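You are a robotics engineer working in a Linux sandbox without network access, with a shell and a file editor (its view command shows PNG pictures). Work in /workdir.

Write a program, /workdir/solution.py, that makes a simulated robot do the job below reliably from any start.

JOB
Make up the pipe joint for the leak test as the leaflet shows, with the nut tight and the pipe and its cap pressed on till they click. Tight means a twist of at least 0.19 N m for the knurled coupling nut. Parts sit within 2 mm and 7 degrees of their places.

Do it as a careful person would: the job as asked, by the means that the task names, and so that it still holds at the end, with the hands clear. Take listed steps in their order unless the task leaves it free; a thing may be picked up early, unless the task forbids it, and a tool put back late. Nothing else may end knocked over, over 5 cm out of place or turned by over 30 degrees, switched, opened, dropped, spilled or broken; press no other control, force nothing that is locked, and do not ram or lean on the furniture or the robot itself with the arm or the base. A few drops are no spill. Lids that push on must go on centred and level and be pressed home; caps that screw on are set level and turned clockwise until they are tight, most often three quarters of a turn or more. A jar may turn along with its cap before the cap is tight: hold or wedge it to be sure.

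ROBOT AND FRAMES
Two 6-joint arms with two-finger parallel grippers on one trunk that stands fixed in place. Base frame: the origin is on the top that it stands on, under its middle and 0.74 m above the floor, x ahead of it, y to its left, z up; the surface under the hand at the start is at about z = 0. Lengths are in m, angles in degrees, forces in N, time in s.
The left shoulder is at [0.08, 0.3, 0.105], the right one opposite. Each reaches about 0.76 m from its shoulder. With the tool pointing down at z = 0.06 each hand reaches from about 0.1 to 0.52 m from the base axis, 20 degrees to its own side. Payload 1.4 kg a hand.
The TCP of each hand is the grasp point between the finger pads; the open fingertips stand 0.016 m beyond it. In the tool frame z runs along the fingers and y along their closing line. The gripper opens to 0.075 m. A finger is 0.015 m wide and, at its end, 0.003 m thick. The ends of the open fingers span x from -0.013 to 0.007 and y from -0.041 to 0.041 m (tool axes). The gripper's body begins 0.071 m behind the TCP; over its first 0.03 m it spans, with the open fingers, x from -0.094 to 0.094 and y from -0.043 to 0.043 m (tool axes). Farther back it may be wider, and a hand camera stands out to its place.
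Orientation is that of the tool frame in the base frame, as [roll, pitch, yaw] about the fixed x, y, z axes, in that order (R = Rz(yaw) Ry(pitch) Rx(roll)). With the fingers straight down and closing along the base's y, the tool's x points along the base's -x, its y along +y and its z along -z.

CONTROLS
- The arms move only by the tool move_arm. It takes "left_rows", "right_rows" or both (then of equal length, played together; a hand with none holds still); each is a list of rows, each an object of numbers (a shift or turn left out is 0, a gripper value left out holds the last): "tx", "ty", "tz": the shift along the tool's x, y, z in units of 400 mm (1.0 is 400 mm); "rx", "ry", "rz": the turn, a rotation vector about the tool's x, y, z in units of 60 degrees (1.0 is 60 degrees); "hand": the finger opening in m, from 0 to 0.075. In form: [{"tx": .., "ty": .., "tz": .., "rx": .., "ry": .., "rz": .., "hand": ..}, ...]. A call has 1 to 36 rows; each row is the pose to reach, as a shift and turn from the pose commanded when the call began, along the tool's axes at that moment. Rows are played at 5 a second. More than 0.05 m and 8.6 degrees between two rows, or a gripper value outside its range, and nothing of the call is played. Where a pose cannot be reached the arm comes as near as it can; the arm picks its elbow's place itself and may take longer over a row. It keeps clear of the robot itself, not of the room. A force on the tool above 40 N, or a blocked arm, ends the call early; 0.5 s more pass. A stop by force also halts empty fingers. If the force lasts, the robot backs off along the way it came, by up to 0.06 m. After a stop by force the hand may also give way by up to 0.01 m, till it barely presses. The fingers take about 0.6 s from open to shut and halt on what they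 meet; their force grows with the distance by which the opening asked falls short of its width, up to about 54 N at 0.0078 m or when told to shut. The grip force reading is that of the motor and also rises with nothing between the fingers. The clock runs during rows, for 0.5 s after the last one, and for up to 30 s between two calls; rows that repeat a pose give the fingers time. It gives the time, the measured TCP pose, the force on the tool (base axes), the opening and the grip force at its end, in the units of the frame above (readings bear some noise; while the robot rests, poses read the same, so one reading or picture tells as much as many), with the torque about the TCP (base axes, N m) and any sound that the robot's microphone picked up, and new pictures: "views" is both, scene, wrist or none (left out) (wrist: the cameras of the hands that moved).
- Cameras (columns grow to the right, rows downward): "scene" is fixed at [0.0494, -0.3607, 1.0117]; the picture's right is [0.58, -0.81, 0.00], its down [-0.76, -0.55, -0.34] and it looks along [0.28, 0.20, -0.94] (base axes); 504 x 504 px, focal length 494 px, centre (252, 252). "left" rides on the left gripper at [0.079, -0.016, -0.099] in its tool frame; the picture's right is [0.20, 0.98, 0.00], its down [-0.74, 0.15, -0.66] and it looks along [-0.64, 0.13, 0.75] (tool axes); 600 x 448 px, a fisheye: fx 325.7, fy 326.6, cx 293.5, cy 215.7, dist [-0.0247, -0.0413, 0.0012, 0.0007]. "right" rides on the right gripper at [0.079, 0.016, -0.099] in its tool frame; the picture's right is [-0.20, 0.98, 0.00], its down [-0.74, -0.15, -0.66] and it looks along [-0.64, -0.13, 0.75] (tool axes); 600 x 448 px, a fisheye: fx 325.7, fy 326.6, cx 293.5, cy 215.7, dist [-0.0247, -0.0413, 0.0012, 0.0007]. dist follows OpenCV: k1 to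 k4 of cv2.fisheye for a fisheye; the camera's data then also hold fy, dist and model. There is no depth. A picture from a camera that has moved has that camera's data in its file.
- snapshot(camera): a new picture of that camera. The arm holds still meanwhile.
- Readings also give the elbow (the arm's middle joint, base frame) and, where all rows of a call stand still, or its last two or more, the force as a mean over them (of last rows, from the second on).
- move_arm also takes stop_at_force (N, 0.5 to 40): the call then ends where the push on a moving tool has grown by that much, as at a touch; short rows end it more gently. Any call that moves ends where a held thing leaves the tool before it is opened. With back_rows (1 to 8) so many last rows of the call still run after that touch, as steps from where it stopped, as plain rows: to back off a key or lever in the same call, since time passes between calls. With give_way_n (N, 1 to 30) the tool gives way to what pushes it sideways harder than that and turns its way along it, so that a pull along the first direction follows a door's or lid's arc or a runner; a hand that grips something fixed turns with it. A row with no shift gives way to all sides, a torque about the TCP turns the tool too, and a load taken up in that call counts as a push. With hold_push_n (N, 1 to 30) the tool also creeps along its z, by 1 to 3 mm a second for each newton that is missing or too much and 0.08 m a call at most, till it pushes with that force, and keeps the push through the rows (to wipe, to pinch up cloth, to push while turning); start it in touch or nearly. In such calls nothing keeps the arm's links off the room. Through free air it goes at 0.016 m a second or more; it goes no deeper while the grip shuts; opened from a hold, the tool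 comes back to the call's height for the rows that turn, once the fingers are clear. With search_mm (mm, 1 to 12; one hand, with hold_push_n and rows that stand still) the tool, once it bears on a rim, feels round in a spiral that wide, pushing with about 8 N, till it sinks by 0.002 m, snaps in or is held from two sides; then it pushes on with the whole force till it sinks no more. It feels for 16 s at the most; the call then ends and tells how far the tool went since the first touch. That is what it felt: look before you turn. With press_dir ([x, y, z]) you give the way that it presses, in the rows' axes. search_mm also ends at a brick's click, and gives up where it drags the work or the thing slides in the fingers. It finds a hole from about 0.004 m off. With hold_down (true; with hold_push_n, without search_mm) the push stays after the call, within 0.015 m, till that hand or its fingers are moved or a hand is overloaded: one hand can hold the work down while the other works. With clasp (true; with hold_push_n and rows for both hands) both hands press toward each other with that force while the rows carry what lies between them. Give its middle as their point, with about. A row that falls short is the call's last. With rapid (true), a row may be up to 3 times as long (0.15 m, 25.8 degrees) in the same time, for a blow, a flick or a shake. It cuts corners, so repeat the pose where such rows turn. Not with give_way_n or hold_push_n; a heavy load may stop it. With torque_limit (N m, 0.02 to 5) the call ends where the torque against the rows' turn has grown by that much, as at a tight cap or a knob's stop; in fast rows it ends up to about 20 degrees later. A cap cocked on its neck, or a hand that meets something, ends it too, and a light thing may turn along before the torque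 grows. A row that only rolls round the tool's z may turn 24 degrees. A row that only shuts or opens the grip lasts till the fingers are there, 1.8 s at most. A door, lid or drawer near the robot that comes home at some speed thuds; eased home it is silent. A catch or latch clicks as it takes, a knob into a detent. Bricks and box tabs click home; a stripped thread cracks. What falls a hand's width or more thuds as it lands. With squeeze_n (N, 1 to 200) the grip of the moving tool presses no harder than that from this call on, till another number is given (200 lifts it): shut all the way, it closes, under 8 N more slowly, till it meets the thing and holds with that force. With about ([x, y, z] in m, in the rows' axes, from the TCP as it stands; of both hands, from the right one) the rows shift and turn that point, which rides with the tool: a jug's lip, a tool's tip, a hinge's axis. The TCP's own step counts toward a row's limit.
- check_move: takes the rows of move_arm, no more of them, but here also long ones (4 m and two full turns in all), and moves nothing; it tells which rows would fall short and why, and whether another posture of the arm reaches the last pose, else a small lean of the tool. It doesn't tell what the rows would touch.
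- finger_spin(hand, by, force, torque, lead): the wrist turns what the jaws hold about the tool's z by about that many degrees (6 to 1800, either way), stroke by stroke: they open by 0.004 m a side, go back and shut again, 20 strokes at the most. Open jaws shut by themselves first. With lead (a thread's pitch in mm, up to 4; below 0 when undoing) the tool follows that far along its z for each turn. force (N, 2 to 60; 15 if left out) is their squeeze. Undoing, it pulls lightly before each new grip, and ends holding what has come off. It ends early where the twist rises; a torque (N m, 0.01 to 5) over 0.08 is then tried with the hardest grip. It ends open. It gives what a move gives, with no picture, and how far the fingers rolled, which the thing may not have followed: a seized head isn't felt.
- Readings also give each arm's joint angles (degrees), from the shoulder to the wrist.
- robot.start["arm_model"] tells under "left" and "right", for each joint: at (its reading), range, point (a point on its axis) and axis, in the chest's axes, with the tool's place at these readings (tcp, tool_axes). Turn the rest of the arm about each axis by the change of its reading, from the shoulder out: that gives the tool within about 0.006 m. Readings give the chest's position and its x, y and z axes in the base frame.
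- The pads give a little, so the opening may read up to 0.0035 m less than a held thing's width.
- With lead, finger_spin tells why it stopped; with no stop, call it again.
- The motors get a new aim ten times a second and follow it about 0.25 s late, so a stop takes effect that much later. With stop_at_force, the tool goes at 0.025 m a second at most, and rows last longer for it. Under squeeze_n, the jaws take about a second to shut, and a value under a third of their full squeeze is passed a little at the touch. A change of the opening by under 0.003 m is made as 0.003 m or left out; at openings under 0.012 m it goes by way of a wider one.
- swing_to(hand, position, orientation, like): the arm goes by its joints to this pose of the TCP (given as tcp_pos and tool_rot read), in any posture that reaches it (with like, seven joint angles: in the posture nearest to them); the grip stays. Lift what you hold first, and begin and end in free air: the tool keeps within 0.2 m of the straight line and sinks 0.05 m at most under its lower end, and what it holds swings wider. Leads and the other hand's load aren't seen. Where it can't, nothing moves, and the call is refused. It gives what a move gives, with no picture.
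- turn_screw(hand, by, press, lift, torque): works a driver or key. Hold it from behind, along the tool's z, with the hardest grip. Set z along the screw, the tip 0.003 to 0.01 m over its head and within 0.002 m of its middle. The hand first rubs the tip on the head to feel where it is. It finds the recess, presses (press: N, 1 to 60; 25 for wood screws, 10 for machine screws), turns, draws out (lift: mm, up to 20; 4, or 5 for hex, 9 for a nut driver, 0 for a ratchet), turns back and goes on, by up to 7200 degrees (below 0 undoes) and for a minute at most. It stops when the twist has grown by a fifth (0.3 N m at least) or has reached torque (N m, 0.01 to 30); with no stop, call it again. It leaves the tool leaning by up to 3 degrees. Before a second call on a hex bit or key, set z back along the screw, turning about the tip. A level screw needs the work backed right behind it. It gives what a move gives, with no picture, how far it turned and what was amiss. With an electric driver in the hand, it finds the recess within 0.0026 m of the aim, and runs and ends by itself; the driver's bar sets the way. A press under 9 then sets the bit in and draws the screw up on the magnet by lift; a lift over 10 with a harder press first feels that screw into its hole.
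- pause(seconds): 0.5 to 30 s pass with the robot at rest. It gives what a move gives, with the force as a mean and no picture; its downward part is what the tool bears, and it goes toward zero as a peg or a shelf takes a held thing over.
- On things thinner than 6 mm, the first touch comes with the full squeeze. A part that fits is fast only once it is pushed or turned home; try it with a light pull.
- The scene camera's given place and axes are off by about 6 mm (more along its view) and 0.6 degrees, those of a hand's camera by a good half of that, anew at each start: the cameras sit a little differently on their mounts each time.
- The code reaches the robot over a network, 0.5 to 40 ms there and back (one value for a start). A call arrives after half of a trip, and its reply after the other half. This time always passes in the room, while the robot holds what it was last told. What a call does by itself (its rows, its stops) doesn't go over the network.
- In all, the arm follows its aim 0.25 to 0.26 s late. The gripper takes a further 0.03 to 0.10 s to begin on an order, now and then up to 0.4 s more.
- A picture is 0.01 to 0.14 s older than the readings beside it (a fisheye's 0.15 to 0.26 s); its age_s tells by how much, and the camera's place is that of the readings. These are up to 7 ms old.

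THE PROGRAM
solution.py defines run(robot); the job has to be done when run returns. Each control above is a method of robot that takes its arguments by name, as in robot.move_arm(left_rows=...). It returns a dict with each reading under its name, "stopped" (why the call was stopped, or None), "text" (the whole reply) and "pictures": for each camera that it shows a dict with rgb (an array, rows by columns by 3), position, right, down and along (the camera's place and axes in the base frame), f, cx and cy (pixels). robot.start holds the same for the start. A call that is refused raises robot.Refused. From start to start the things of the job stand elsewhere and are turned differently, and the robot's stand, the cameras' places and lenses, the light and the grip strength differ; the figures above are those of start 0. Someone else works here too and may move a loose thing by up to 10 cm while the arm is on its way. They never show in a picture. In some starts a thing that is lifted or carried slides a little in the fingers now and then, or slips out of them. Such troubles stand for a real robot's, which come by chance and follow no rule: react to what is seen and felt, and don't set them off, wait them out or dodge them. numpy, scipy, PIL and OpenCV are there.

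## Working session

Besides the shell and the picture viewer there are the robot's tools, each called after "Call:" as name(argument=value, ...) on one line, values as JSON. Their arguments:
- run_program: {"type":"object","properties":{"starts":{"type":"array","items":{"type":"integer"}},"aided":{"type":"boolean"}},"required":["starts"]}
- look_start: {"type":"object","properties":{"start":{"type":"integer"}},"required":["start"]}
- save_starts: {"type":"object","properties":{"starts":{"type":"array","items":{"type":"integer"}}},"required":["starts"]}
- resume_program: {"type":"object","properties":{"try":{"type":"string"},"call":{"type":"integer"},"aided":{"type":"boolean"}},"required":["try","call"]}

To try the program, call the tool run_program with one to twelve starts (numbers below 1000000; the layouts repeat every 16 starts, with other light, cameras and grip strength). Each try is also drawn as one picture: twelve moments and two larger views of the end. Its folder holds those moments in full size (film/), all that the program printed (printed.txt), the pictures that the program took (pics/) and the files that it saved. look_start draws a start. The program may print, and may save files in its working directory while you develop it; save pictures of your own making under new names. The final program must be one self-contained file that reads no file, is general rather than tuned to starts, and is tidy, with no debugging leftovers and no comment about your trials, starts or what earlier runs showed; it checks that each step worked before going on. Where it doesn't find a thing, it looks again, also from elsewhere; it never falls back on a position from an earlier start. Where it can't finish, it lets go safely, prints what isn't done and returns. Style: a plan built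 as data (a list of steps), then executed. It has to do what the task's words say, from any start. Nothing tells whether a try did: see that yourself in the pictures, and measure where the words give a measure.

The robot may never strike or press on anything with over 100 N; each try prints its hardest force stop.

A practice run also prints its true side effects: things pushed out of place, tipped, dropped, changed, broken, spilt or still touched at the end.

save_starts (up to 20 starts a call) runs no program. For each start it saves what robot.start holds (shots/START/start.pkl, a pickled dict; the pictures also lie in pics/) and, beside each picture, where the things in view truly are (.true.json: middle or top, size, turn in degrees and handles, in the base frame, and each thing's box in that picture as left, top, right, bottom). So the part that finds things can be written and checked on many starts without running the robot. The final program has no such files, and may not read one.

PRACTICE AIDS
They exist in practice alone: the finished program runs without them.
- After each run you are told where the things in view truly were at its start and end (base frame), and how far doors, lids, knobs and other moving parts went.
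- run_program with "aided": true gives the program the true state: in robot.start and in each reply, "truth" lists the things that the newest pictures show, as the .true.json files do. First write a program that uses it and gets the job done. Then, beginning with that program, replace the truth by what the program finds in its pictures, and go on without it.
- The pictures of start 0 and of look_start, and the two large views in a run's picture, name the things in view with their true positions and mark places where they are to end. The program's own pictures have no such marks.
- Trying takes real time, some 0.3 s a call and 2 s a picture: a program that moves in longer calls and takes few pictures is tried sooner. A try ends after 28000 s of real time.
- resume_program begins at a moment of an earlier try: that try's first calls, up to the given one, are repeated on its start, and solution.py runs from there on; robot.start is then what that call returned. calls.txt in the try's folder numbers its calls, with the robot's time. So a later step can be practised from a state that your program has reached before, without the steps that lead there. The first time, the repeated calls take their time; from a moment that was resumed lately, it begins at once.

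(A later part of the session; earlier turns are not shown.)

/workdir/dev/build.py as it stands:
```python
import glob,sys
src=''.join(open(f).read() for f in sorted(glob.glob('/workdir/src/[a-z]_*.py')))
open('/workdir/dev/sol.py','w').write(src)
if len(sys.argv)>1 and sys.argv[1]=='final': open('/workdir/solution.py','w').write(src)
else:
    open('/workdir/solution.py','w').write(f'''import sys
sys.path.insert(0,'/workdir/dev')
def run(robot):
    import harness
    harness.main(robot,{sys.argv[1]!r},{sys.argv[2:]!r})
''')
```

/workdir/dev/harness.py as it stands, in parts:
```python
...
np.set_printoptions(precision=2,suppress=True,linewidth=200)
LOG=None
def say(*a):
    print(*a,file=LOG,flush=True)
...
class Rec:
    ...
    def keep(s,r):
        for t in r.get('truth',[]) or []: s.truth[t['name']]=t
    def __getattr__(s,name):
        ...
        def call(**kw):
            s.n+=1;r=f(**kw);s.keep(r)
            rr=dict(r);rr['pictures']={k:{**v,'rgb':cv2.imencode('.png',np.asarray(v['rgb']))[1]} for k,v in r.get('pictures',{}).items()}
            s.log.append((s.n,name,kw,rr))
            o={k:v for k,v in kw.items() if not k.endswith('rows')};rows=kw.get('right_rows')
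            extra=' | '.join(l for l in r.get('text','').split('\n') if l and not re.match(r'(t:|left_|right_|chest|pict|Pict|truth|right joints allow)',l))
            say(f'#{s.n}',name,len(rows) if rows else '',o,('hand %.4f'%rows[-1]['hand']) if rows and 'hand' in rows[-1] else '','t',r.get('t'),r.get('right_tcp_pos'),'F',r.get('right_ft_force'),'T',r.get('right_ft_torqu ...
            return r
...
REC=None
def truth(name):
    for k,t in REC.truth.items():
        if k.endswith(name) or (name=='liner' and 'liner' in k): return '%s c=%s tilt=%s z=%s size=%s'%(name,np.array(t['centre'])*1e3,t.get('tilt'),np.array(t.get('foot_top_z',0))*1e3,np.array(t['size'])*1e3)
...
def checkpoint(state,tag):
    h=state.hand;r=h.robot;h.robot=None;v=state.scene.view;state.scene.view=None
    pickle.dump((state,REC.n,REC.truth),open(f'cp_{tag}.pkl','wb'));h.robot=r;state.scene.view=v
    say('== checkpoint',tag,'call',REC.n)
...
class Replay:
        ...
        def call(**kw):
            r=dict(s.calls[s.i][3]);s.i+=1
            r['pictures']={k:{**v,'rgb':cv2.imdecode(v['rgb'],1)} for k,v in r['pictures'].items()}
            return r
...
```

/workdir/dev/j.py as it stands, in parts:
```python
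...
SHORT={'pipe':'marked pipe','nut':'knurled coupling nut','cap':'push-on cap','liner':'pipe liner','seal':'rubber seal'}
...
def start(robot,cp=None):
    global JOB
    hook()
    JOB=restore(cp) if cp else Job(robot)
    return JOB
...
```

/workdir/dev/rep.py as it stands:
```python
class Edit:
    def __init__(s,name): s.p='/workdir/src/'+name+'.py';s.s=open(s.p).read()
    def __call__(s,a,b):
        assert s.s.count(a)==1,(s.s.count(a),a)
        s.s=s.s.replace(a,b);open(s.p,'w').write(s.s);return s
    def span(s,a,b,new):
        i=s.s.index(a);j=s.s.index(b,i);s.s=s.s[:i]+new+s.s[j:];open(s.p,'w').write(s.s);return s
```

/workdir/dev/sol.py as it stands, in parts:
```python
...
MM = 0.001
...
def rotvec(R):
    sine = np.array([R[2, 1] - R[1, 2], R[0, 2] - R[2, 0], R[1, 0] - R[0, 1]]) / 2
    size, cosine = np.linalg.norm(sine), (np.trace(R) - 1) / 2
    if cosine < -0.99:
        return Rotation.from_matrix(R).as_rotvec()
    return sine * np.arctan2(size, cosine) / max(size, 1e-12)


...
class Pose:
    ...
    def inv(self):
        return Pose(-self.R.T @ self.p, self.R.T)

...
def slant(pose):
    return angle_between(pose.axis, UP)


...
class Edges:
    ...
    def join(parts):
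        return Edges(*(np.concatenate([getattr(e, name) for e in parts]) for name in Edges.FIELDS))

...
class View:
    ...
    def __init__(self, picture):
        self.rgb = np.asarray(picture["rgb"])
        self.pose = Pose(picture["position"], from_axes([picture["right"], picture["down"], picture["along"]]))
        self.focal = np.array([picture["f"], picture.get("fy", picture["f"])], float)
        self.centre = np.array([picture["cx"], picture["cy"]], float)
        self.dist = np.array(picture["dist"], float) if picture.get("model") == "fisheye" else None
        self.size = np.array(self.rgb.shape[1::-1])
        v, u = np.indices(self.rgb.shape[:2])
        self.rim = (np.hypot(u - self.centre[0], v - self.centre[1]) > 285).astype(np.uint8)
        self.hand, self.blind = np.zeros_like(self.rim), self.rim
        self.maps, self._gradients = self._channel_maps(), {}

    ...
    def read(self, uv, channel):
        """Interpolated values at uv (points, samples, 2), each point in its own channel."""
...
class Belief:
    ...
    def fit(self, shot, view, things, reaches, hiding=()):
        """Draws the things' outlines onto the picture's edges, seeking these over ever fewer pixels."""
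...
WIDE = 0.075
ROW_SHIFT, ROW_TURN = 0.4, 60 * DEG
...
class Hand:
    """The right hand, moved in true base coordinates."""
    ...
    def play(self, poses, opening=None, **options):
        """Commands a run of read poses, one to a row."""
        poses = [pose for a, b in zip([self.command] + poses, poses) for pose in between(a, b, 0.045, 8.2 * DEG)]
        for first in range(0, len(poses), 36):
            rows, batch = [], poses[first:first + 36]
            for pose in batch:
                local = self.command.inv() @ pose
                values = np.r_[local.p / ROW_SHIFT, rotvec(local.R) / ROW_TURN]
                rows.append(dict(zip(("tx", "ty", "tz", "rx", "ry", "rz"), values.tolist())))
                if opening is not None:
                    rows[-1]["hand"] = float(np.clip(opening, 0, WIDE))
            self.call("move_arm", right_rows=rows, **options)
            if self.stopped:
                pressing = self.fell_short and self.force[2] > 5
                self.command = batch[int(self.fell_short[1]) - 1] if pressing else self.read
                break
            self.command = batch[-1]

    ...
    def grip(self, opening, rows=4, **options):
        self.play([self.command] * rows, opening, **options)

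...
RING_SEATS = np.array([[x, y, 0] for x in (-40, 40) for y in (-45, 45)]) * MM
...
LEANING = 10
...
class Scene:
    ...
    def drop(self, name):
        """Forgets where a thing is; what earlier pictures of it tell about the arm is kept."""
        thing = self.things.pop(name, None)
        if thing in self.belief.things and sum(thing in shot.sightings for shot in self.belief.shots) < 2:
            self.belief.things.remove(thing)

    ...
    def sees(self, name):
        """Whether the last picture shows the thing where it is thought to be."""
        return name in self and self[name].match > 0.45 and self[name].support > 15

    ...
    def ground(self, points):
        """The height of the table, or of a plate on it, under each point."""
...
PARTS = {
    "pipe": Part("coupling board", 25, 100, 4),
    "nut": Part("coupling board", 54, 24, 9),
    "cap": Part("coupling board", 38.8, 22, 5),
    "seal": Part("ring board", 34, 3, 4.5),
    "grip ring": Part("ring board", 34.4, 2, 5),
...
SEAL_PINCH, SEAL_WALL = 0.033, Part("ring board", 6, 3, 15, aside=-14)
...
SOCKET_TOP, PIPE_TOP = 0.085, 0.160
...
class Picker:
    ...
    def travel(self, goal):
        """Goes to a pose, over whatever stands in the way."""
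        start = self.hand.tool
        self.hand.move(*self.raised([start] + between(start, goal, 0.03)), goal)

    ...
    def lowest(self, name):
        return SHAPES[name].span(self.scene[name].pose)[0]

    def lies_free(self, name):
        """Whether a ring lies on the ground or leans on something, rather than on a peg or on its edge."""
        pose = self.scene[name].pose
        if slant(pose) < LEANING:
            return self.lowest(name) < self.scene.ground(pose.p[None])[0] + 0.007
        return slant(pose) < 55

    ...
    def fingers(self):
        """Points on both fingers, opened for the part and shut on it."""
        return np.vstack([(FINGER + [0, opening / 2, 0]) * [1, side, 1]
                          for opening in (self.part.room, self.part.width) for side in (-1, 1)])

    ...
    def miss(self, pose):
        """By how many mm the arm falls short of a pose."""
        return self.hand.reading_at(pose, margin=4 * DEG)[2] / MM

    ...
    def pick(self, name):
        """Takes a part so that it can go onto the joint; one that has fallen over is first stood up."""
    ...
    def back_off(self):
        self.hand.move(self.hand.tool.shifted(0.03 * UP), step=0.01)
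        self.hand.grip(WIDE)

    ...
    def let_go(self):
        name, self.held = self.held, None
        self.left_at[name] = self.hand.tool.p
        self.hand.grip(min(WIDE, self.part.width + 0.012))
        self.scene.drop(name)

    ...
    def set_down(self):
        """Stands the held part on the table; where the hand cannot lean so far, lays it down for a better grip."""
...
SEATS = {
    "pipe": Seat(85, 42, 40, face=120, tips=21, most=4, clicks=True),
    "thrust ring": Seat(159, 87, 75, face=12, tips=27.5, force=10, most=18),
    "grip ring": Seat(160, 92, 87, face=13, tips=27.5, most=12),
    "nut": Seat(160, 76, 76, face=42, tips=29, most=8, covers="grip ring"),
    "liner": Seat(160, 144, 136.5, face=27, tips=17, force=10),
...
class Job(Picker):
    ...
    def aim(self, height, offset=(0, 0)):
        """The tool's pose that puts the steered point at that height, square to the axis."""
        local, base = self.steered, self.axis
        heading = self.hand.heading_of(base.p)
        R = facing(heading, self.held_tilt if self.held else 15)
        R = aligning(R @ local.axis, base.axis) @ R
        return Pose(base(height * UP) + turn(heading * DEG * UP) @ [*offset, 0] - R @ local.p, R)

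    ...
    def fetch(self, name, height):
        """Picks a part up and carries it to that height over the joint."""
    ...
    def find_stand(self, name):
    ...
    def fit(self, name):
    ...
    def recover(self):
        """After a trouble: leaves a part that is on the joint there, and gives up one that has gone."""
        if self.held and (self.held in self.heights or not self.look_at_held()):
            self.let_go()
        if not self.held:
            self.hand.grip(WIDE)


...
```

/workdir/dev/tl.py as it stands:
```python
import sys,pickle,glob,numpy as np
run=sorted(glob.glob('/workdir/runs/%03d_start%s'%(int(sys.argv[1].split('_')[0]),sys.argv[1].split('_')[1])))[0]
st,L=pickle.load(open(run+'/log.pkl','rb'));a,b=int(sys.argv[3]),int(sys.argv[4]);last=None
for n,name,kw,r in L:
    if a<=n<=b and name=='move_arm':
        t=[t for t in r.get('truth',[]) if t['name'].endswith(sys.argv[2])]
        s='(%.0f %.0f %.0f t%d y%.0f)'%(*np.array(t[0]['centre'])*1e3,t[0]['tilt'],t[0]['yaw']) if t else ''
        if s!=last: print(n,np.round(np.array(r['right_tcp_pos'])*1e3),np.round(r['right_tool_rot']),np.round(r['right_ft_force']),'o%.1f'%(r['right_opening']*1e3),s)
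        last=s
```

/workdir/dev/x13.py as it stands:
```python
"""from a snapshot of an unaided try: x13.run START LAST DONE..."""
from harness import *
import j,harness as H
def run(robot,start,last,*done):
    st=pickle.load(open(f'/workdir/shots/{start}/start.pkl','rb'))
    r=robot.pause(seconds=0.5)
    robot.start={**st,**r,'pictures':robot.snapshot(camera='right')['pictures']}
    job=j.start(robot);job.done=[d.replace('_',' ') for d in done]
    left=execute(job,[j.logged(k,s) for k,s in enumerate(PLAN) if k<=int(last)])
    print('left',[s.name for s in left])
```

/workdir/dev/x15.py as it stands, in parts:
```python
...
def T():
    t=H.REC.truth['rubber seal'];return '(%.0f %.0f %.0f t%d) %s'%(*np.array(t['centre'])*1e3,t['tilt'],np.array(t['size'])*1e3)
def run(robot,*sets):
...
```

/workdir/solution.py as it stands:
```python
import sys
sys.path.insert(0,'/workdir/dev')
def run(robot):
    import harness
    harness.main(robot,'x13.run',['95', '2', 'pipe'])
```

View /workdir/pics/o.png

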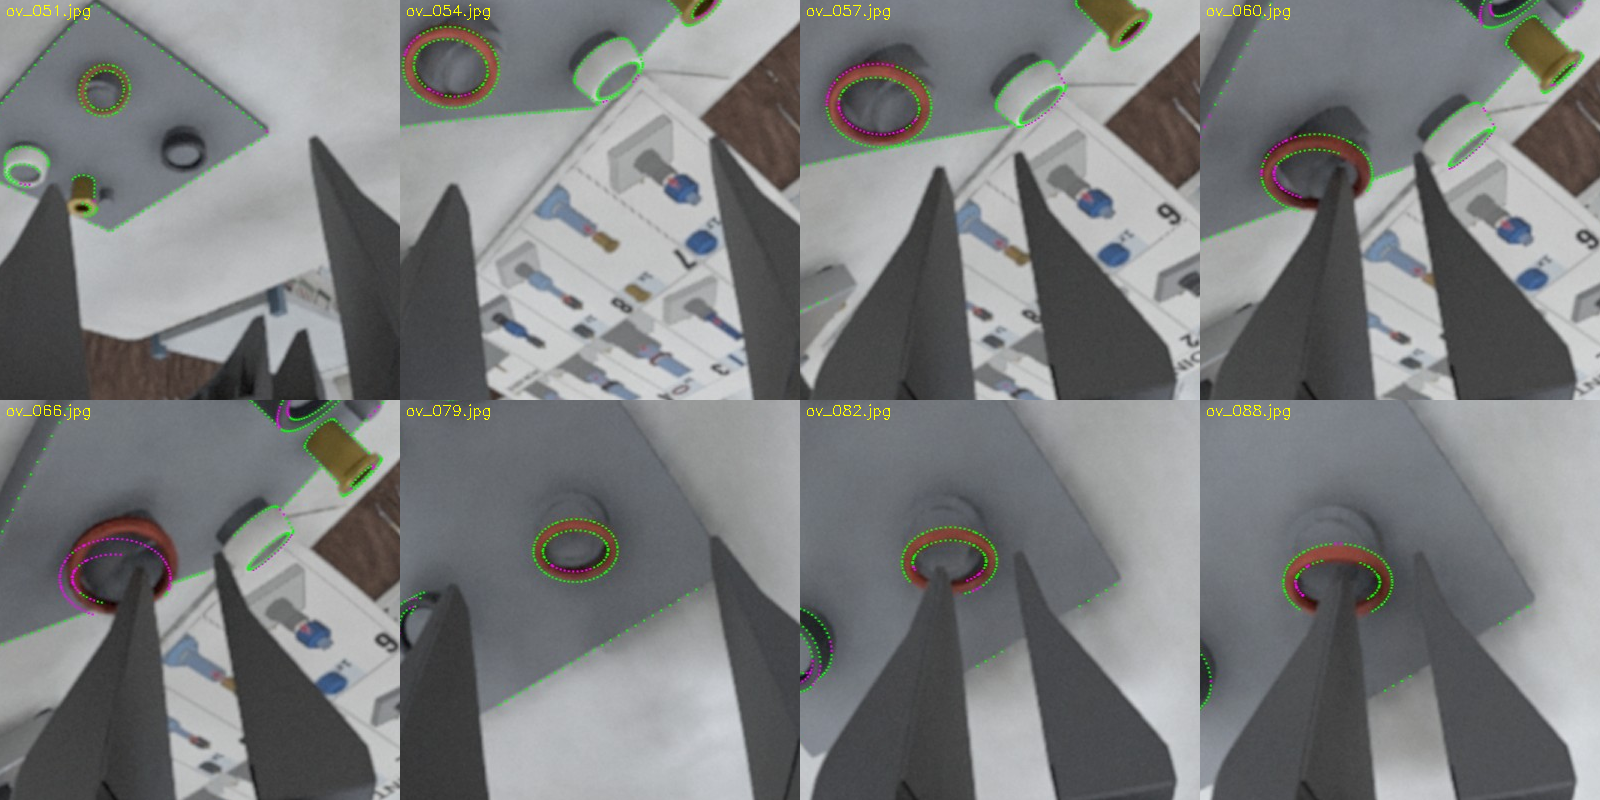

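```bash
cd /workdir/dev; python - <<'EOF'
from rep import Edit
e=Edit('g_job')
e.span("    def lies_free(self, name):","    @property\n    def fingers(self):",'''    def seal_grip(self, failures):
        """How to take the seal; where it leans on something, the two ways take turns."""
        scene, pose = self.scene, self.scene["seal"].pose
        if slant(pose) < LEANING:
            free = self.lowest("seal") < scene.ground(pose.p[None])[0] + 0.007
        else:
            on_peg = (np.linalg.norm((scene.pegs - pose.p)[:, :2], axis=1) < 0.02).any()
            free = slant(pose) < 55 and on_peg == failures % 2
        return SEAL_WALL if free else PARTS["seal"]

''')
e('''SEAL_WALL if name == "seal" and self.lies_free(name) else PARTS[name]''','''self.seal_grip(len(tried)) if name == "seal" else PARTS[name]''')
e('''        for within in (0.8, 0.8, 1.2, 1.8, 2.5):
            if not scene.sees(name):
                return False
''','''        lag = hand.lag
        for within in (0.8, 0.8, 1.2, 1.8, 2.5):
            if not scene.sees(name):
                break
''')
e('''                return scene.sees(name)
        return False
''','''                return scene.sees(name)
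            if miss[2] < -2.5 * MM and hand.force[2] > 2:
                break
        hand.lag = lag
        return False
''')
e=Edit('f_scene')
e('''    def posts(self, but=None):''','''    @property
    def pegs(self):
        return self["ring board"].pose(RING_SEATS) if "ring board" in self else np.zeros((0, 3))

    def posts(self, but=None):''')
e("for seat in thing.pose(RING_SEATS)","for seat in self.pegs")
EOF
python - <<'EOF'
s=open('/workdir/dev/harness.py').read()
s=s.replace("s.n+=1;r=f(**kw);s.keep(r)","s.n+=1\n            if len(s.log)>=BUDGET[0]: raise RuntimeError('budget')\n            r=f(**kw);s.keep(r)").replace("LOG=None\n","LOG=None;BUDGET=[99999]\n",1)
open('/workdir/dev/harness.py','w').write(s)
s=open('/workdir/dev/x13.py').read()
s=s.replace("    job=j.start(robot)","    H.BUDGET[0]=260\n    job=j.start(robot)")
open('/workdir/dev/x13.py','w').write(s)
EOF
python build.py x13.run 95 2 pipe
```

```text
(no output)
```

Call:
resume_program(try="067_start95", call=122, aided=true)

```text
start 95: the program ran to its end; ended at 313 s after 97 calls; force stops 0; side effects: none; picture: runs/075_start95/film.png
truly, at the start (base frame, m): fitting stand middle [0.38, -0.2, 0.043], turned -90.0 degrees; rubber seal middle [0.35, 0.04, 0.023], turned -90.0 degrees; thrust ring middle [0.35, 0.12, 0.022], turned -90.0 degrees; grip ring middle [0.44, 0.04, 0.023], turned -90.0 degrees; pipe liner middle [0.441, 0.096, 0.022], turned -143.0 degrees; marked pipe middle [0.438, -0.502, 0.068], turned -99.0 degrees; knurled coupling nut middle [0.339, -0.47, 0.029], turned 84.0 degrees; push-on cap middle [0.451, -0.423, 0.031], turned -99.0 degrees; coupling board middle [0.395, -0.455, 0.014], turned -99.0 degrees; ring board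 middle [0.395, 0.08, 0.012], turned -90.0 degrees; pipe joint leaflet middle [0.619, -0.184, 0.133], turned -89.0 degrees
truly, at the end (base frame, m): fitting stand middle [0.38, -0.2, 0.043], turned -90.0 degrees; rubber seal middle [0.367, -0.199, 0.16], turned -84.0 degrees; thrust ring middle [0.351, 0.12, 0.022], turned -90.0 degrees; grip ring middle [0.441, 0.04, 0.023], turned -90.0 degrees; pipe liner middle [0.442, 0.096, 0.022], turned -143.0 degrees; marked pipe middle [0.367, -0.2, 0.1], turned -54.0 degrees; knurled coupling nut middle [0.339, -0.47, 0.029], turned 84.0 degrees; push-on cap middle [0.451, -0.423, 0.031], turned -99.0 degrees; ring board middle [0.396, 0.08, 0.012], turned -90.0 degrees; pipe joint leaflet middle [0.619, -0.184, 0.133], turned -89.0 degrees; coupling board middle [0.395, -0.455, 0.014], turned -99.0 degrees
left []
```

```bash
cd /workdir/dev; grep -n -E "^  > (choose|straddle|lift|pick|search|survey|set_down|seal_on)|TROUBLE|=====" ../runs/075_start95/log.txt | cut -c1-90 | head -48; python tl.py 75_95 seal 0 300 | cut -c1-120 | head -30
```

```text
3:===== 0 find the stand lag [0. 0. 0. 0. 0. 0.]
44:===== 2 lay the seal on the pipe lag [0. 0. 0. 0. 0. 0.]
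45:  > search seal -> False
60:  > survey seal -> True
61:  > choose_grip seal -> (np.float64(-37.5006023524661), 38)
78:  > straddle seal -37.5006023524661 38 -> True
86:  > lift seal -> True
95:  > set_down -> None
105:  > search seal -> True
106:  > choose_grip seal -> (0, 15)
119:  > straddle seal 0 15 -> True
125:  > lift seal -> True
126:  > pick seal -> None
150:  > seal_on_rim [-1.02  1.1 ] 0.92 T(367 -199 z155 t6 y-84)
5 [258. -60. 252.] [ 180.   21. -128.] [ 0. -0. -1.] o74.8 (342 38 20 t40 y-86)
48 [342.  37.  28.] [-180.   38. -167.] [-1. -1. -0.] o32.3 (343 38 21 t41 y-90)
51 [342.  37.  46.] [-180.   38. -167.] [ 0.  1. -0.] o32.3 (343 38 38 t41 y-90)
54 [226. -71.  48.] [ 180.   -2. -124.] [1. 0. 0.] o32.3 (225 -72 40 t3 y-51)
57 [224. -70.  17.] [ 180.   -3. -124.] [1. 0. 2.] o32.3 (222 -71 3 t0 y-50)
76 [210. -65.  18.] [ 180.   15. -124.] [0. 1. 1.] o4.2 (222 -70 3 t0 y-48)
77 [210. -66.  43.] [ 180.   15. -124.] [ 0.  0. -0.] o4.2 (222 -70 28 t0 y-48)
80 [ 360. -186.  194.] [ 179.   16. -160.] [-2.  1. -1.] o4.0 (365 -197 180 t2 y-84)
83 [ 362. -190.  178.] [ 179.   15. -161.] [-0. -1. -0.] o4.0 (368 -201 164 t1 y-85)
86 [ 362. -188.  178.] [ 179.   15. -161.] [-0.  0.  1.] o4.0 (368 -200 164 t1 y-85)
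89 [ 362. -188.  176.] [ 179.   15. -161.] [1. 0. 4.] o4.0 (368 -199 163 t2 y-84)
92 [ 362. -187.  176.] [ 179.   15. -161.] [-0.  0.  2.] o18.1 (367 -199 160 t6 y-84)
```

```bash
cd /workdir/dev; cat > x16.py <<'EOF'
"""drop tests: x16.run PART..."""
from harness import *
import j,harness as H,zlib,sol
ARM=[None]
def T(name):
    t=H.REC.truth.get(j.SHORT.get(name,name))
    return '?' if t is None else '(%.0f %.0f %.0f t%d)'%(*np.array(t['centre'])*1e3,t['tilt'])
def patch():
    if hasattr(Hand,'_p'): return
    Hand._p=play=Hand.play
    def play2(h,poses,opening=None,**o):
        if ARM[0] is None or len(poses)<7: return play(h,poses,opening,**o)
        f,w=ARM[0];ARM[0]=None;k=max(1,int(f*len(poses))-1);rows=[]
        for i,pose in enumerate(poses[:k+2]):
            l=h.command.inv()@pose;v=np.r_[l.p/ROW_SHIFT,rotvec(l.R)/ROW_TURN]
            rows.append(dict(zip(("tx","ty","tz","rx","ry","rz"),v.tolist())))
            if i>=k: rows[-1]['hand']=min(WIDE,w+0.008)
        h.call('move_arm',right_rows=rows);h.command=h.read;h.grip(0 if w!=0.034 else 0.033)
    Hand.play=play2
def run(robot,*names):
    patch();job=j.start(robot);hand,sc=job.hand,job.scene
    rng=np.random.default_rng(zlib.crc32(np.array(robot.start['pictures']['scene']['position']).tobytes()))
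    job.find_stand('stand');job.done.append('stand')
    for name in [n.replace('_',' ') for n in names]:
        test=not name.startswith('+');name=name.strip('+')
        say('=====',name);n0=H.REC.n;H.BUDGET[0]=len(H.REC.log)+330;res='ok';fell=''
        height=(PIPE_TOP if name=='seal' else SEATS[name].mouth)+0.015
        try:
            if test:
                job.pick(name);ARM[0]=(rng.uniform(0.2,0.65),job.part.width)
                job.travel(job.aim(height));job.recover();hand.call('pause',seconds=1.5);fell=T(name);n0=H.REC.n;checkpoint(job,'d'+name[:4].strip())
                job.fetch(name,height)
            if name=='pipe': job.fit(name)
            else:
                res+=' tilt %.0f depth %.1f '%(job.held_tilt,job.depth*1e3)+T(name)+str(job.place*1e3)
                job.set_down()
        except (Trouble,RuntimeError) as e:
            H.BUDGET[0]=99999;res='FAIL %s %s'%(e,T(name));say('TROUBLE',e)
            if job.held: job.let_go()
            job.back_off()
            if name=='pipe': job.scene.drop(name);print(name,n0,fell,res);continue
        job.done.append(name);print(name,n0,fell,H.REC.n-n0,res)
    H.BUDGET[0]=99999
EOF
python build.py x16.run pipe cap nut grip_ring thrust_ring liner
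```

```text
(no output)
```

Call:
run_program(starts=[200,201,202], aided=true)

```text
start 200: the program ran to its end; ended at 1026 s after 665 calls; force stops 1, the hardest at 43 N; side effects: none; picture: runs/076_start200/film.png
truly, at the start (base frame, m): fitting stand middle [0.33, -0.2, 0.043], turned -90.0 degrees; rubber seal middle [0.3, 0.04, 0.023], turned -90.0 degrees; thrust ring middle [0.3, 0.12, 0.022], turned -90.0 degrees; grip ring middle [0.39, 0.04, 0.023], turned -90.0 degrees; pipe liner middle [0.39, 0.12, 0.022], turned -90.0 degrees; marked pipe middle [0.361, -0.534, 0.068], turned -101.0 degrees; knurled coupling nut middle [0.286, -0.444, 0.029], turned -100.0 degrees; push-on cap middle [0.289, -0.514, 0.031], turned -42.0 degrees; coupling board middle [0.319, -0.485, 0.014], turned -101.0 degrees; ring board middle [0.345, 0.08, 0.012], turned -90.0 degrees
truly, at the end (base frame, m): fitting stand middle [0.33, -0.2, 0.043], turned -90.0 degrees; rubber seal middle [0.299, 0.039, 0.023], turned -90.0 degrees; thrust ring middle [0.389, -0.065, 0.006], turned 133.0 degrees; grip ring middle [0.373, -0.114, 0.007], turned -85.0 degrees; pipe liner middle [0.199, -0.061, 0.014], turned -52.0 degrees; marked pipe middle [0.317, -0.2, 0.1], turned -38.0 degrees; knurled coupling nut middle [0.21, -0.11, 0.021], turned -39.0 degrees; push-on cap middle [0.21, -0.108, 0.023], turned 48.0 degrees; ring board middle [0.344, 0.079, 0.012], turned -90.0 degrees; pipe joint leaflet middle [0.569, -0.164, 0.133], turned -91.0 degrees; coupling board middle [0.319, -0.485, 0.014], turned -100.0 degrees
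pipe 41 (352 -477 68 t0) 69 ok
cap 136 (200 -320 19 t137) 100 ok tilt 15 depth 4.6 (316 -198 200 t0)[ -0.47   2.8  178.02]
nut 259 (291 -341 21 t0) 33 ok tilt 15 depth 8.6 (318 -200 198 t0)[ -0.18  -0.19 177.48]
grip ring 324 (367 -32 7 t0) 39 ok tilt 14 depth 19.1 (316 -198 184 t1)[ -0.29   2.73 177.61]
thrust ring 533 (296 -91 6 t0) 38 ok tilt 15 depth 18.0 (318 -198 180 t1)[  0.83   2.09 174.08]
liner 594 (380 -98 10 t84) 71 ok tilt 45 depth 16.5 (311 -202 188 t3)[ -4.85   0.88 174.82]

start 201: the program ran to its end; ended at 1395 s after 823 calls; force stops 0; side effects: none; picture: runs/076_start201/film.png
truly, at the start (base frame, m): fitting stand middle [0.38, -0.2, 0.043], turned -90.0 degrees; rubber seal middle [0.35, 0.04, 0.023], turned -90.0 degrees; thrust ring middle [0.35, 0.12, 0.022], turned -90.0 degrees; grip ring middle [0.44, 0.04, 0.023], turned -90.0 degrees; pipe liner middle [0.44, 0.12, 0.022], turned -90.0 degrees; marked pipe middle [0.444, -0.514, 0.068], turned -88.0 degrees; knurled coupling nut middle [0.433, -0.436, 0.029], turned 16.0 degrees; push-on cap middle [0.388, -0.532, 0.031], turned 94.0 degrees; coupling board middle [0.393, -0.476, 0.014], turned -88.0 degrees; ring board middle [0.395, 0.08, 0.012], turned -90.0 degrees
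truly, at the end (base frame, m): 
pipe 42 (294 -369 12 t90) 116 ok
cap 181 (340 -307 20 t90) 111 FAIL the cap could not be picked up (340 -307 20 t90)
nut 315 (434 -289 27 t90) 70 ok tilt 15 depth 8.6 (363 -197 200 t1)[ -1.72   4.52 177.83]
grip ring 414 (397 -42 7 t180) 145 FAIL the grip ring could not be picked up (397 -42 7 t180)
thrust ring 589 (353 40 31 t0) 86 FAIL the thrust ring was not found (353 40 31 t0)
liner 704 (439 119 44 t1) 119 FAIL the liner was not found (439 119 44 t1)

start 202: the program ran to its end; ended at 1661 s after 1051 calls; force stops 0; side effects: none; picture: runs/076_start202/film.png
truly, at the start (base frame, m): fitting stand middle [0.38, -0.2, 0.043], turned -90.0 degrees; rubber seal middle [0.35, 0.04, 0.023], turned -90.0 degrees; thrust ring middle [0.387, 0.127, 0.014], turned -35.0 degrees; grip ring middle [0.44, 0.04, 0.023], turned -90.0 degrees; pipe liner middle [0.44, 0.12, 0.022], turned -90.0 degrees; marked pipe middle [0.445, -0.52, 0.068], turned -90.0 degrees; knurled coupling nut middle [0.338, -0.498, 0.029], turned -12.0 degrees; push-on cap middle [0.445, -0.44, 0.031], turned -90.0 degrees; coupling board middle [0.395, -0.48, 0.014], turned -90.0 degrees; ring board middle [0.395, 0.08, 0.012], turned -90.0 degrees
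truly, at the end (base frame, m): 
pipe 50 (289 -364 12 t90) 199 ok
cap 270 (426 -383 28 t19) 123 FAIL the cap could not be picked up (224 -75 20 t90)
nut 413 (352 -315 21 t180) 240 FAIL the nut could not be picked up (216 -60 21 t0)
grip ring 686 (417 -68 7 t177) 113 FAIL the grip ring could not be picked up (417 -68 7 t177)
thrust ring 858 (387 127 14 t0) 35 ok tilt 21 depth 16.0 (387 127 14 t0)[ -0.16  -2.01 173.35]
liner 921 (420 -40 10 t84) 130 ok tilt 14 depth 11.4 (420 -40 10 t84)[  1.67  -1.5  179.21]
```

View /workdir/runs/076_start201/film.png

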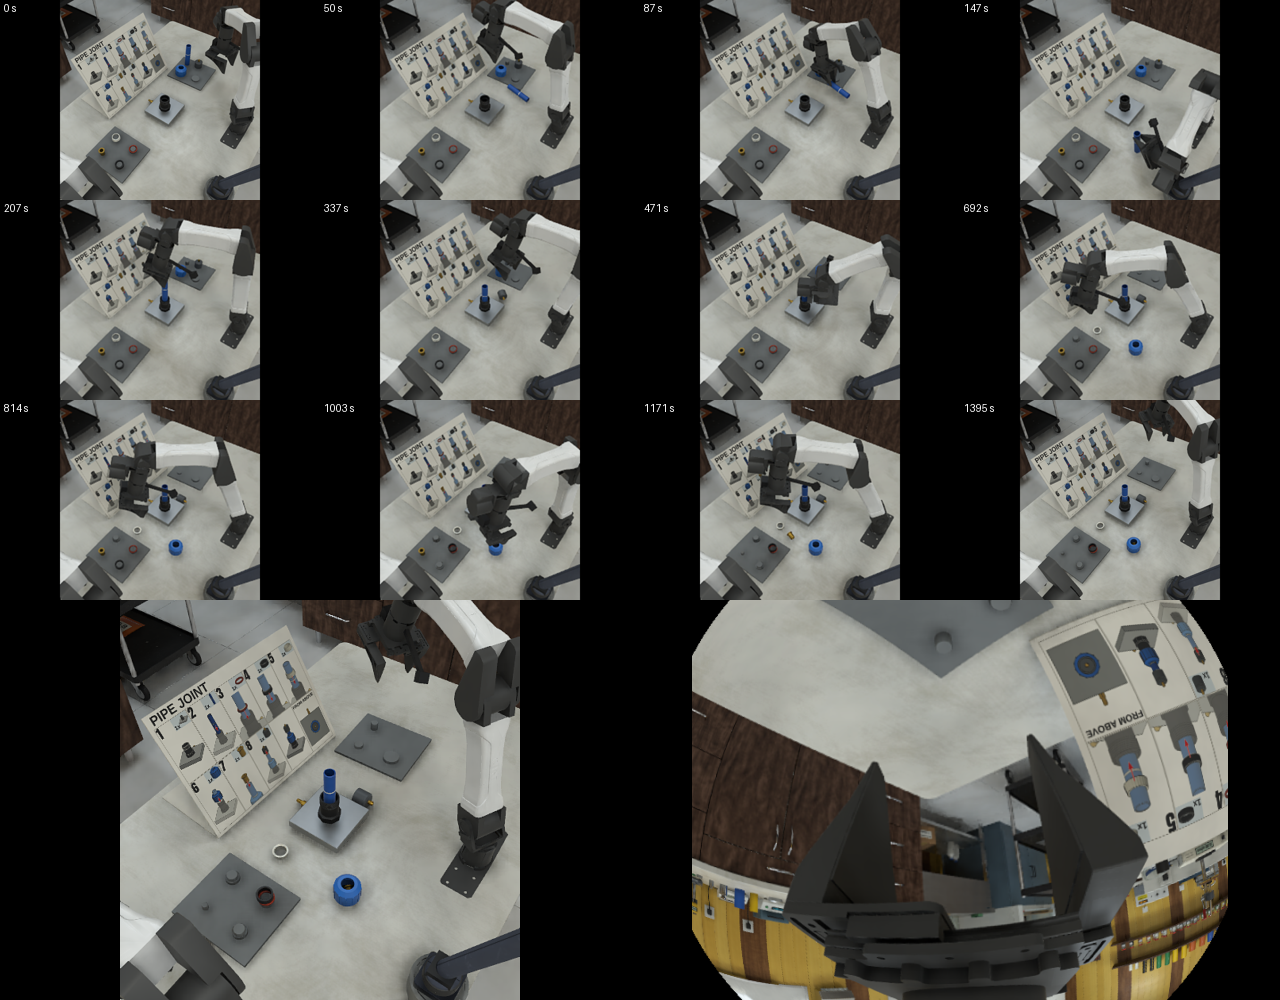

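```bash
cd /workdir/dev; cat > ev2.py <<'EOF'
import sys,re,glob
d=sorted(glob.glob('/workdir/runs/%03d_start%s'%(int(sys.argv[1].split('_')[0]),sys.argv[1].split('_')[1])))[0]
n=0;out=[]
for l in open(d+'/log.txt'):
    m=re.match(r'#(\d+)',l)
    if m:
        n=int(m[1])
        if 'stop' in l.split(' o ')[-1] or 'out of reach' in l: out.append('[%d %s]'%(n,'reach' if 'reach' in l else 'left' if 'left the' in l else 'force'))
    elif l.startswith('====='): out.append('\n'+l.strip()[:30]+':')
    elif l.startswith('TROUBLE'): out.append(l.strip())
    elif re.match(r'  > (choose|straddle|lift|search|survey|set_down)',l):
        w=l.split();r=l.split('->')[1].strip()
        if w[1]=='search' and r=='False' and out[-1].endswith(':'): continue
        r=','.join('%.0f'%float(x) for x in re.findall(r'-?\d+\.?\d*',r.replace('float64',''))) if w[1]=='choose_grip' else r[0]
        out.append('%s%s@%d'%(w[1][:3],'('+r+')',n))
print(' '.join(out))
EOF
python ev2.py 76_200; python ev2.py 76_201; python ev2.py 76_202
```

```text
===== pipe: sur(T)@21 cho(0,15)@21 str(T)@30 lif(T)@34 sea(T)@47 cho(0,15)@47 str(T)@60 lif(T)@64 
===== cap: cho(0,15)@110 str(T)@125 lif(T)@129 sea(T)@148 cho(-9,-38)@148 str(T)@166 lif(T)@170 set(N)@177 sea(T)@184 cho(74,-38)@184 str(T)@196 lif(T)@200 set(N)@207 sea(T)@213 cho(0,15)@213 str(T)@222 lif(T)@226 set(N)@236 
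===== nut: cho(0,15)@236 str(T)@248 lif(T)@252 sea(T)@266 cho(0,15)@266 str(T)@278 lif(T)@282 set(N)@292 
===== grip ring: sur(T)@298 cho(0,15)@298 str(T)@313 lif(T)@317 sea(T)@330 cho(45,15)@330 str(T)@349 lif(T)@353 [361 force] [362 force] [363 force] set(N)@363 
===== thrust ring: cho(0,20)@363 [364 force] [365 force] [367 force] [368 force] [370 force] [371 force] [373 force] [374 force] [376 force] [377 force] [379 force] [380 force] [382 force] [383 force] str(F)@384 [385 force] [386 force] [387 force] sea(F)@387 [388 force] [389 force] [391 force] [392 force] sur(T)@393 cho(-30,20)@393 [394 force] [395 force] [397 force] [398 force] [400 force] [401 force] [403 force] [404 force] [406 force] [407 force] [409 force] [410 force] [412 force] [413 force] str(F)@414 [415 force] [416 force] [417 force] sea(F)@417 [418 force] [419 force] [421 force] [422 force] [424 force] [425 force] sur(T)@426 cho(30,20)@426 [427 force] [428 force] str(F)@429 [430 force] [431 force] [432 force] sea(F)@432 [433 force] [434 force] [436 force] [437 force] [439 force] [440 force] sur(T)@441 cho(60,20)@441 [442 force] [443 force] str(F)@444 [445 force] [446 force] [447 force] sea(F)@447 [448 force] [449 force] [451 force] [452 force] [454 force] [455 force] sur(T)@456 cho(-60,20)@456 [457 force] [458 force] str(F)@459 [460 force] [461 force] [462 force] sea(F)@462 [463 force] [464 force] [466 force] [467 force] sur(T)@468 cho(0,15)@468 [469 force] [470 force] [472 force] [473 force] [475 force] [476 force] [477 force] [479 force] [480 force] [482 force] [483 force] [485 force] [486 force] [488 force] [489 force] str(F)@490 [491 force] [492 force] [493 force] sea(F)@493 [494 force] [495 force] [497 force] [498 force] sur(T)@499 cho(-30,20)@499 [500 force] [501 force] [503 force] [504 force]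 [506 force] [507 force] [509 force] [510 force] [511 force] [513 force] [514 force] [516 force] [517 force] [518 force] [520 force] [521 force] str(T)@522 [523 force] [524 force] [525 force] lif(T)@526 [527 force] [528 force] [529 force] [531 force] [532 force] [533 force] [534 force] [535 force] [537 force] [538 force] sea(T)@539 cho(15,15)@539 [540 force] [541 force] [543 force] [544 force] [546 force] [547 force] [549 force] [550 force] [552 force] [553 force] [555 force] [556 force] str(T)@557 [558 force] [559 force] [560 force] lif(T)@561 [562 force] [563 force] [565 force] [566 force] [568 force] [569 force] [570 force] [571 force] set(N)@571 
===== liner: cho(0,30)@571 [572 force] [573 force] [575 force] [576 force] [578 force] [579 force] [581 force] [582 force] str(T)@583 [584 force] [585 force] [586 force] lif(T)@587 [588 force] [589 force] [590 force] [592 force] [593 force] [594 force] [595 force] [596 force] [598 force] [599 force] sea(T)@600 cho(1,0)@600 [601 force] [602 force] [604 force] [605 force] [607 force] [608 force] [610 force] [611 force] [612 force] [614 force] [615 force] [617 force] [618 force] str(T)@619 [620 force] [621 force] [622 force] lif(T)@623 [624 force] [625 force] [627 force] [628 force] [629 force] [630 force] set(N)@630 [631 force] [632 force] [634 force] [635 force] [637 force] [638 force] [640 force] [641 force] sea(T)@642 cho(70,-38)@642 [643 force] [644 force] [646 force] [647 force] [649 force] [650 force] str(T)@651 [652 force] [653 force] [654 force] lif(T)@655 [656 force] [657 force] [659 force] [660 force] [662 force] [663 force] [664 force] [665 force] set(N)@665

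===== pipe: sur(T)@22 cho(0,15)@22 str(T)@31 lif(T)@35 sea(T)@50 cho(3,-15)@50 str(T)@59 lif(T)@63 set(N)@70 sea(T)@76 cho(83,30)@76 str(T)@85 lif(T)@89 set(N)@96 sea(T)@102 cho(0,15)@102 str(T)@117 lif(T)@121 
===== cap: cho(0,15)@158 str(T)@170 lif(T)@174 sea(T)@187 cho(-56,30)@187 str(F)@191 sea(T)@200 cho(-61,30)@200 str(F)@203 sea(T)@212 cho(120,-38)@212 str(F)@221 sea(T)@230 cho(118,-38)@230 str(F)@239 sea(T)@248 cho(-61,30)@248 str(F)@251 sea(T)@260 cho(-61,30)@260 str(F)@263 sea(T)@272 cho(119,-38)@272 str(F)@275 sea(T)@284 cho(-60,30)@284 str(F)@287 TROUBLE the cap could not be picked up 
===== nut: cho(0,15)@292 str(T)@304 lif(T)@308 sea(T)@321 cho(86,38)@321 str(T)@339 lif(T)@343 set(N)@350 sea(T)@356 cho(0,15)@356 str(T)@371 lif(T)@375 set(N)@385 
===== grip ring: sur(T)@391 cho(0,20)@391 str(T)@403 lif(T)@407 sea(T)@420 cho(-7,15)@420 str(F)@430 sea(T)@439 cho(-9,15)@439 str(F)@448 sea(T)@458 cho(-5,15)@458 str(F)@464 sea(T)@473 cho(-12,15)@473 str(F)@482 sea(T)@491 cho(-10,15)@491 str(F)@500 sea(T)@509 cho(-11,15)@509 str(F)@518 sea(T)@527 cho(-9,15)@527 str(F)@536 sea(T)@545 cho(-7,15)@545 str(F)@554 TROUBLE the grip ring could not be picked up 
===== thrust ring: cho(0,20)@559 str(T)@578 lif(T)@582 sea(F)@601 sur(F)@622 sea(F)@673 TROUBLE the thrust ring was not found 
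===== liner: cho(0,35)@675 str(T)@693 lif(T)@697 sea(T)@710 cho(-62,-15)@710 str(T)@722 lif(T)@726 set(N)@733 sea(F)@748 sur(F)@769 sea(F)@821 TROUBLE the liner was not found

===== pipe: sur(T)@21 cho(0,15)@21 str(T)@39 lif(T)@43 sea(T)@56 cho(-3,-15)@56 str(T)@74 lif(T)@78 set(N)@85 sea(T)@91 cho(84,30)@91 str(T)@109 lif(T)@113 [117 reach] set(N)@120 sea(T)@126 cho(-37,-15)@126 str(T)@141 lif(T)@145 set(N)@152 sea(T)@158 cho(67,-38)@158 [162 reach] str(T)@170 lif(T)@174 set(N)@181 sea(T)@187 cho(0,15)@187 str(T)@199 lif(T)@203 
===== cap: cho(0,15)@249 str(T)@259 lif(T)@263 sea(T)@276 cho(-76,-38)@276 str(T)@294 lif(T)@298 set(N)@306 sea(T)@312 cho(58,30)@312 str(F)@315 sea(T)@324 cho(-124,-30)@324 str(F)@327 sea(T)@336 cho(56,30)@336 str(F)@339 sea(T)@348 cho(-125,-30)@348 str(F)@351 sea(T)@361 cho(55,30)@361 str(F)@364 sea(T)@373 cho(-126,-30)@373 str(F)@376 sea(T)@385 cho(56,30)@385 str(F)@388 TROUBLE the cap could not be picked up 
===== nut: cho(0,15)@393 str(T)@402 lif(T)@406 sea(T)@419 cho(60,38)@419 str(T)@434 lif(T)@438 set(N)@445 sea(T)@451 cho(72,38)@451 [458 reach] [461 reach] [464 reach] [467 reach] [470 reach] str(F)@472 sea(T)@481 cho(-107,-38)@481 [488 reach] [491 reach] str(F)@493 sea(T)@503 cho(73,38)@503 [510 reach] [513 reach] [516 reach] [519 reach] [522 reach] str(F)@524 sea(T)@533 cho(-108,-38)@533 [540 reach] [544 reach] [547 reach] str(F)@549 sea(T)@558 cho(73,38)@558 [565 reach] [568 reach] [571 reach] [574 reach] [577 reach] str(F)@579 sea(T)@589 cho(-107,-38)@589 [597 reach] [601 reach] [604 reach] [607 reach] [610 reach] str(F)@612 sea(T)@621 cho(72,38)@621 [637 reach] str(T)@639 lif(T)@643 set(N)@651 TROUBLE the nut could not be picked up 
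===== grip ring: sur(T)@659 cho(0,20)@659 str(T)@675 lif(T)@679 sea(T)@692 cho(-4,15)@692 str(F)@701 sea(T)@710 cho(-1,15)@710 str(F)@713 sea(T)@722 cho(-2,15)@722 str(F)@725 sea(T)@734 cho(-6,15)@734 str(F)@737 sea(T)@746 cho(-2,15)@746 str(F)@749 sea(T)@758 cho(-7,15)@758 str(F)@767 sea(T)@776 cho(-6,15)@776 str(F)@779 sea(T)@788 cho(-6,15)@788 str(F)@794 TROUBLE the grip ring could not be picked up 
===== thrust ring: cho(-30,30)@799 str(F)@808 sea(F)@811 sur(T)@817 cho(-30,25)@817 str(F)@826 sea(F)@829 sur(T)@835 cho(-60,40)@835 str(T)@847 lif(T)@851 sea(T)@864 cho(0,20)@864 str(T)@879 lif(T)@883 set(N)@893 
===== liner: cho(0,35)@893 str(T)@910 lif(T)@914 sea(T)@927 cho(-28,15)@927 str(T)@949 lif(T)@954 set(N)@962 sea(T)@980 cho(0,38)@980 str(F)@983 sea(T)@998 cho(-83,38)@998 str(T)@1010 lif(T)@1014 set(N)@1021 sea(T)@1028 cho(-30,15)@1028 str(T)@1037 lif(T)@1041 set(N)@1051
```

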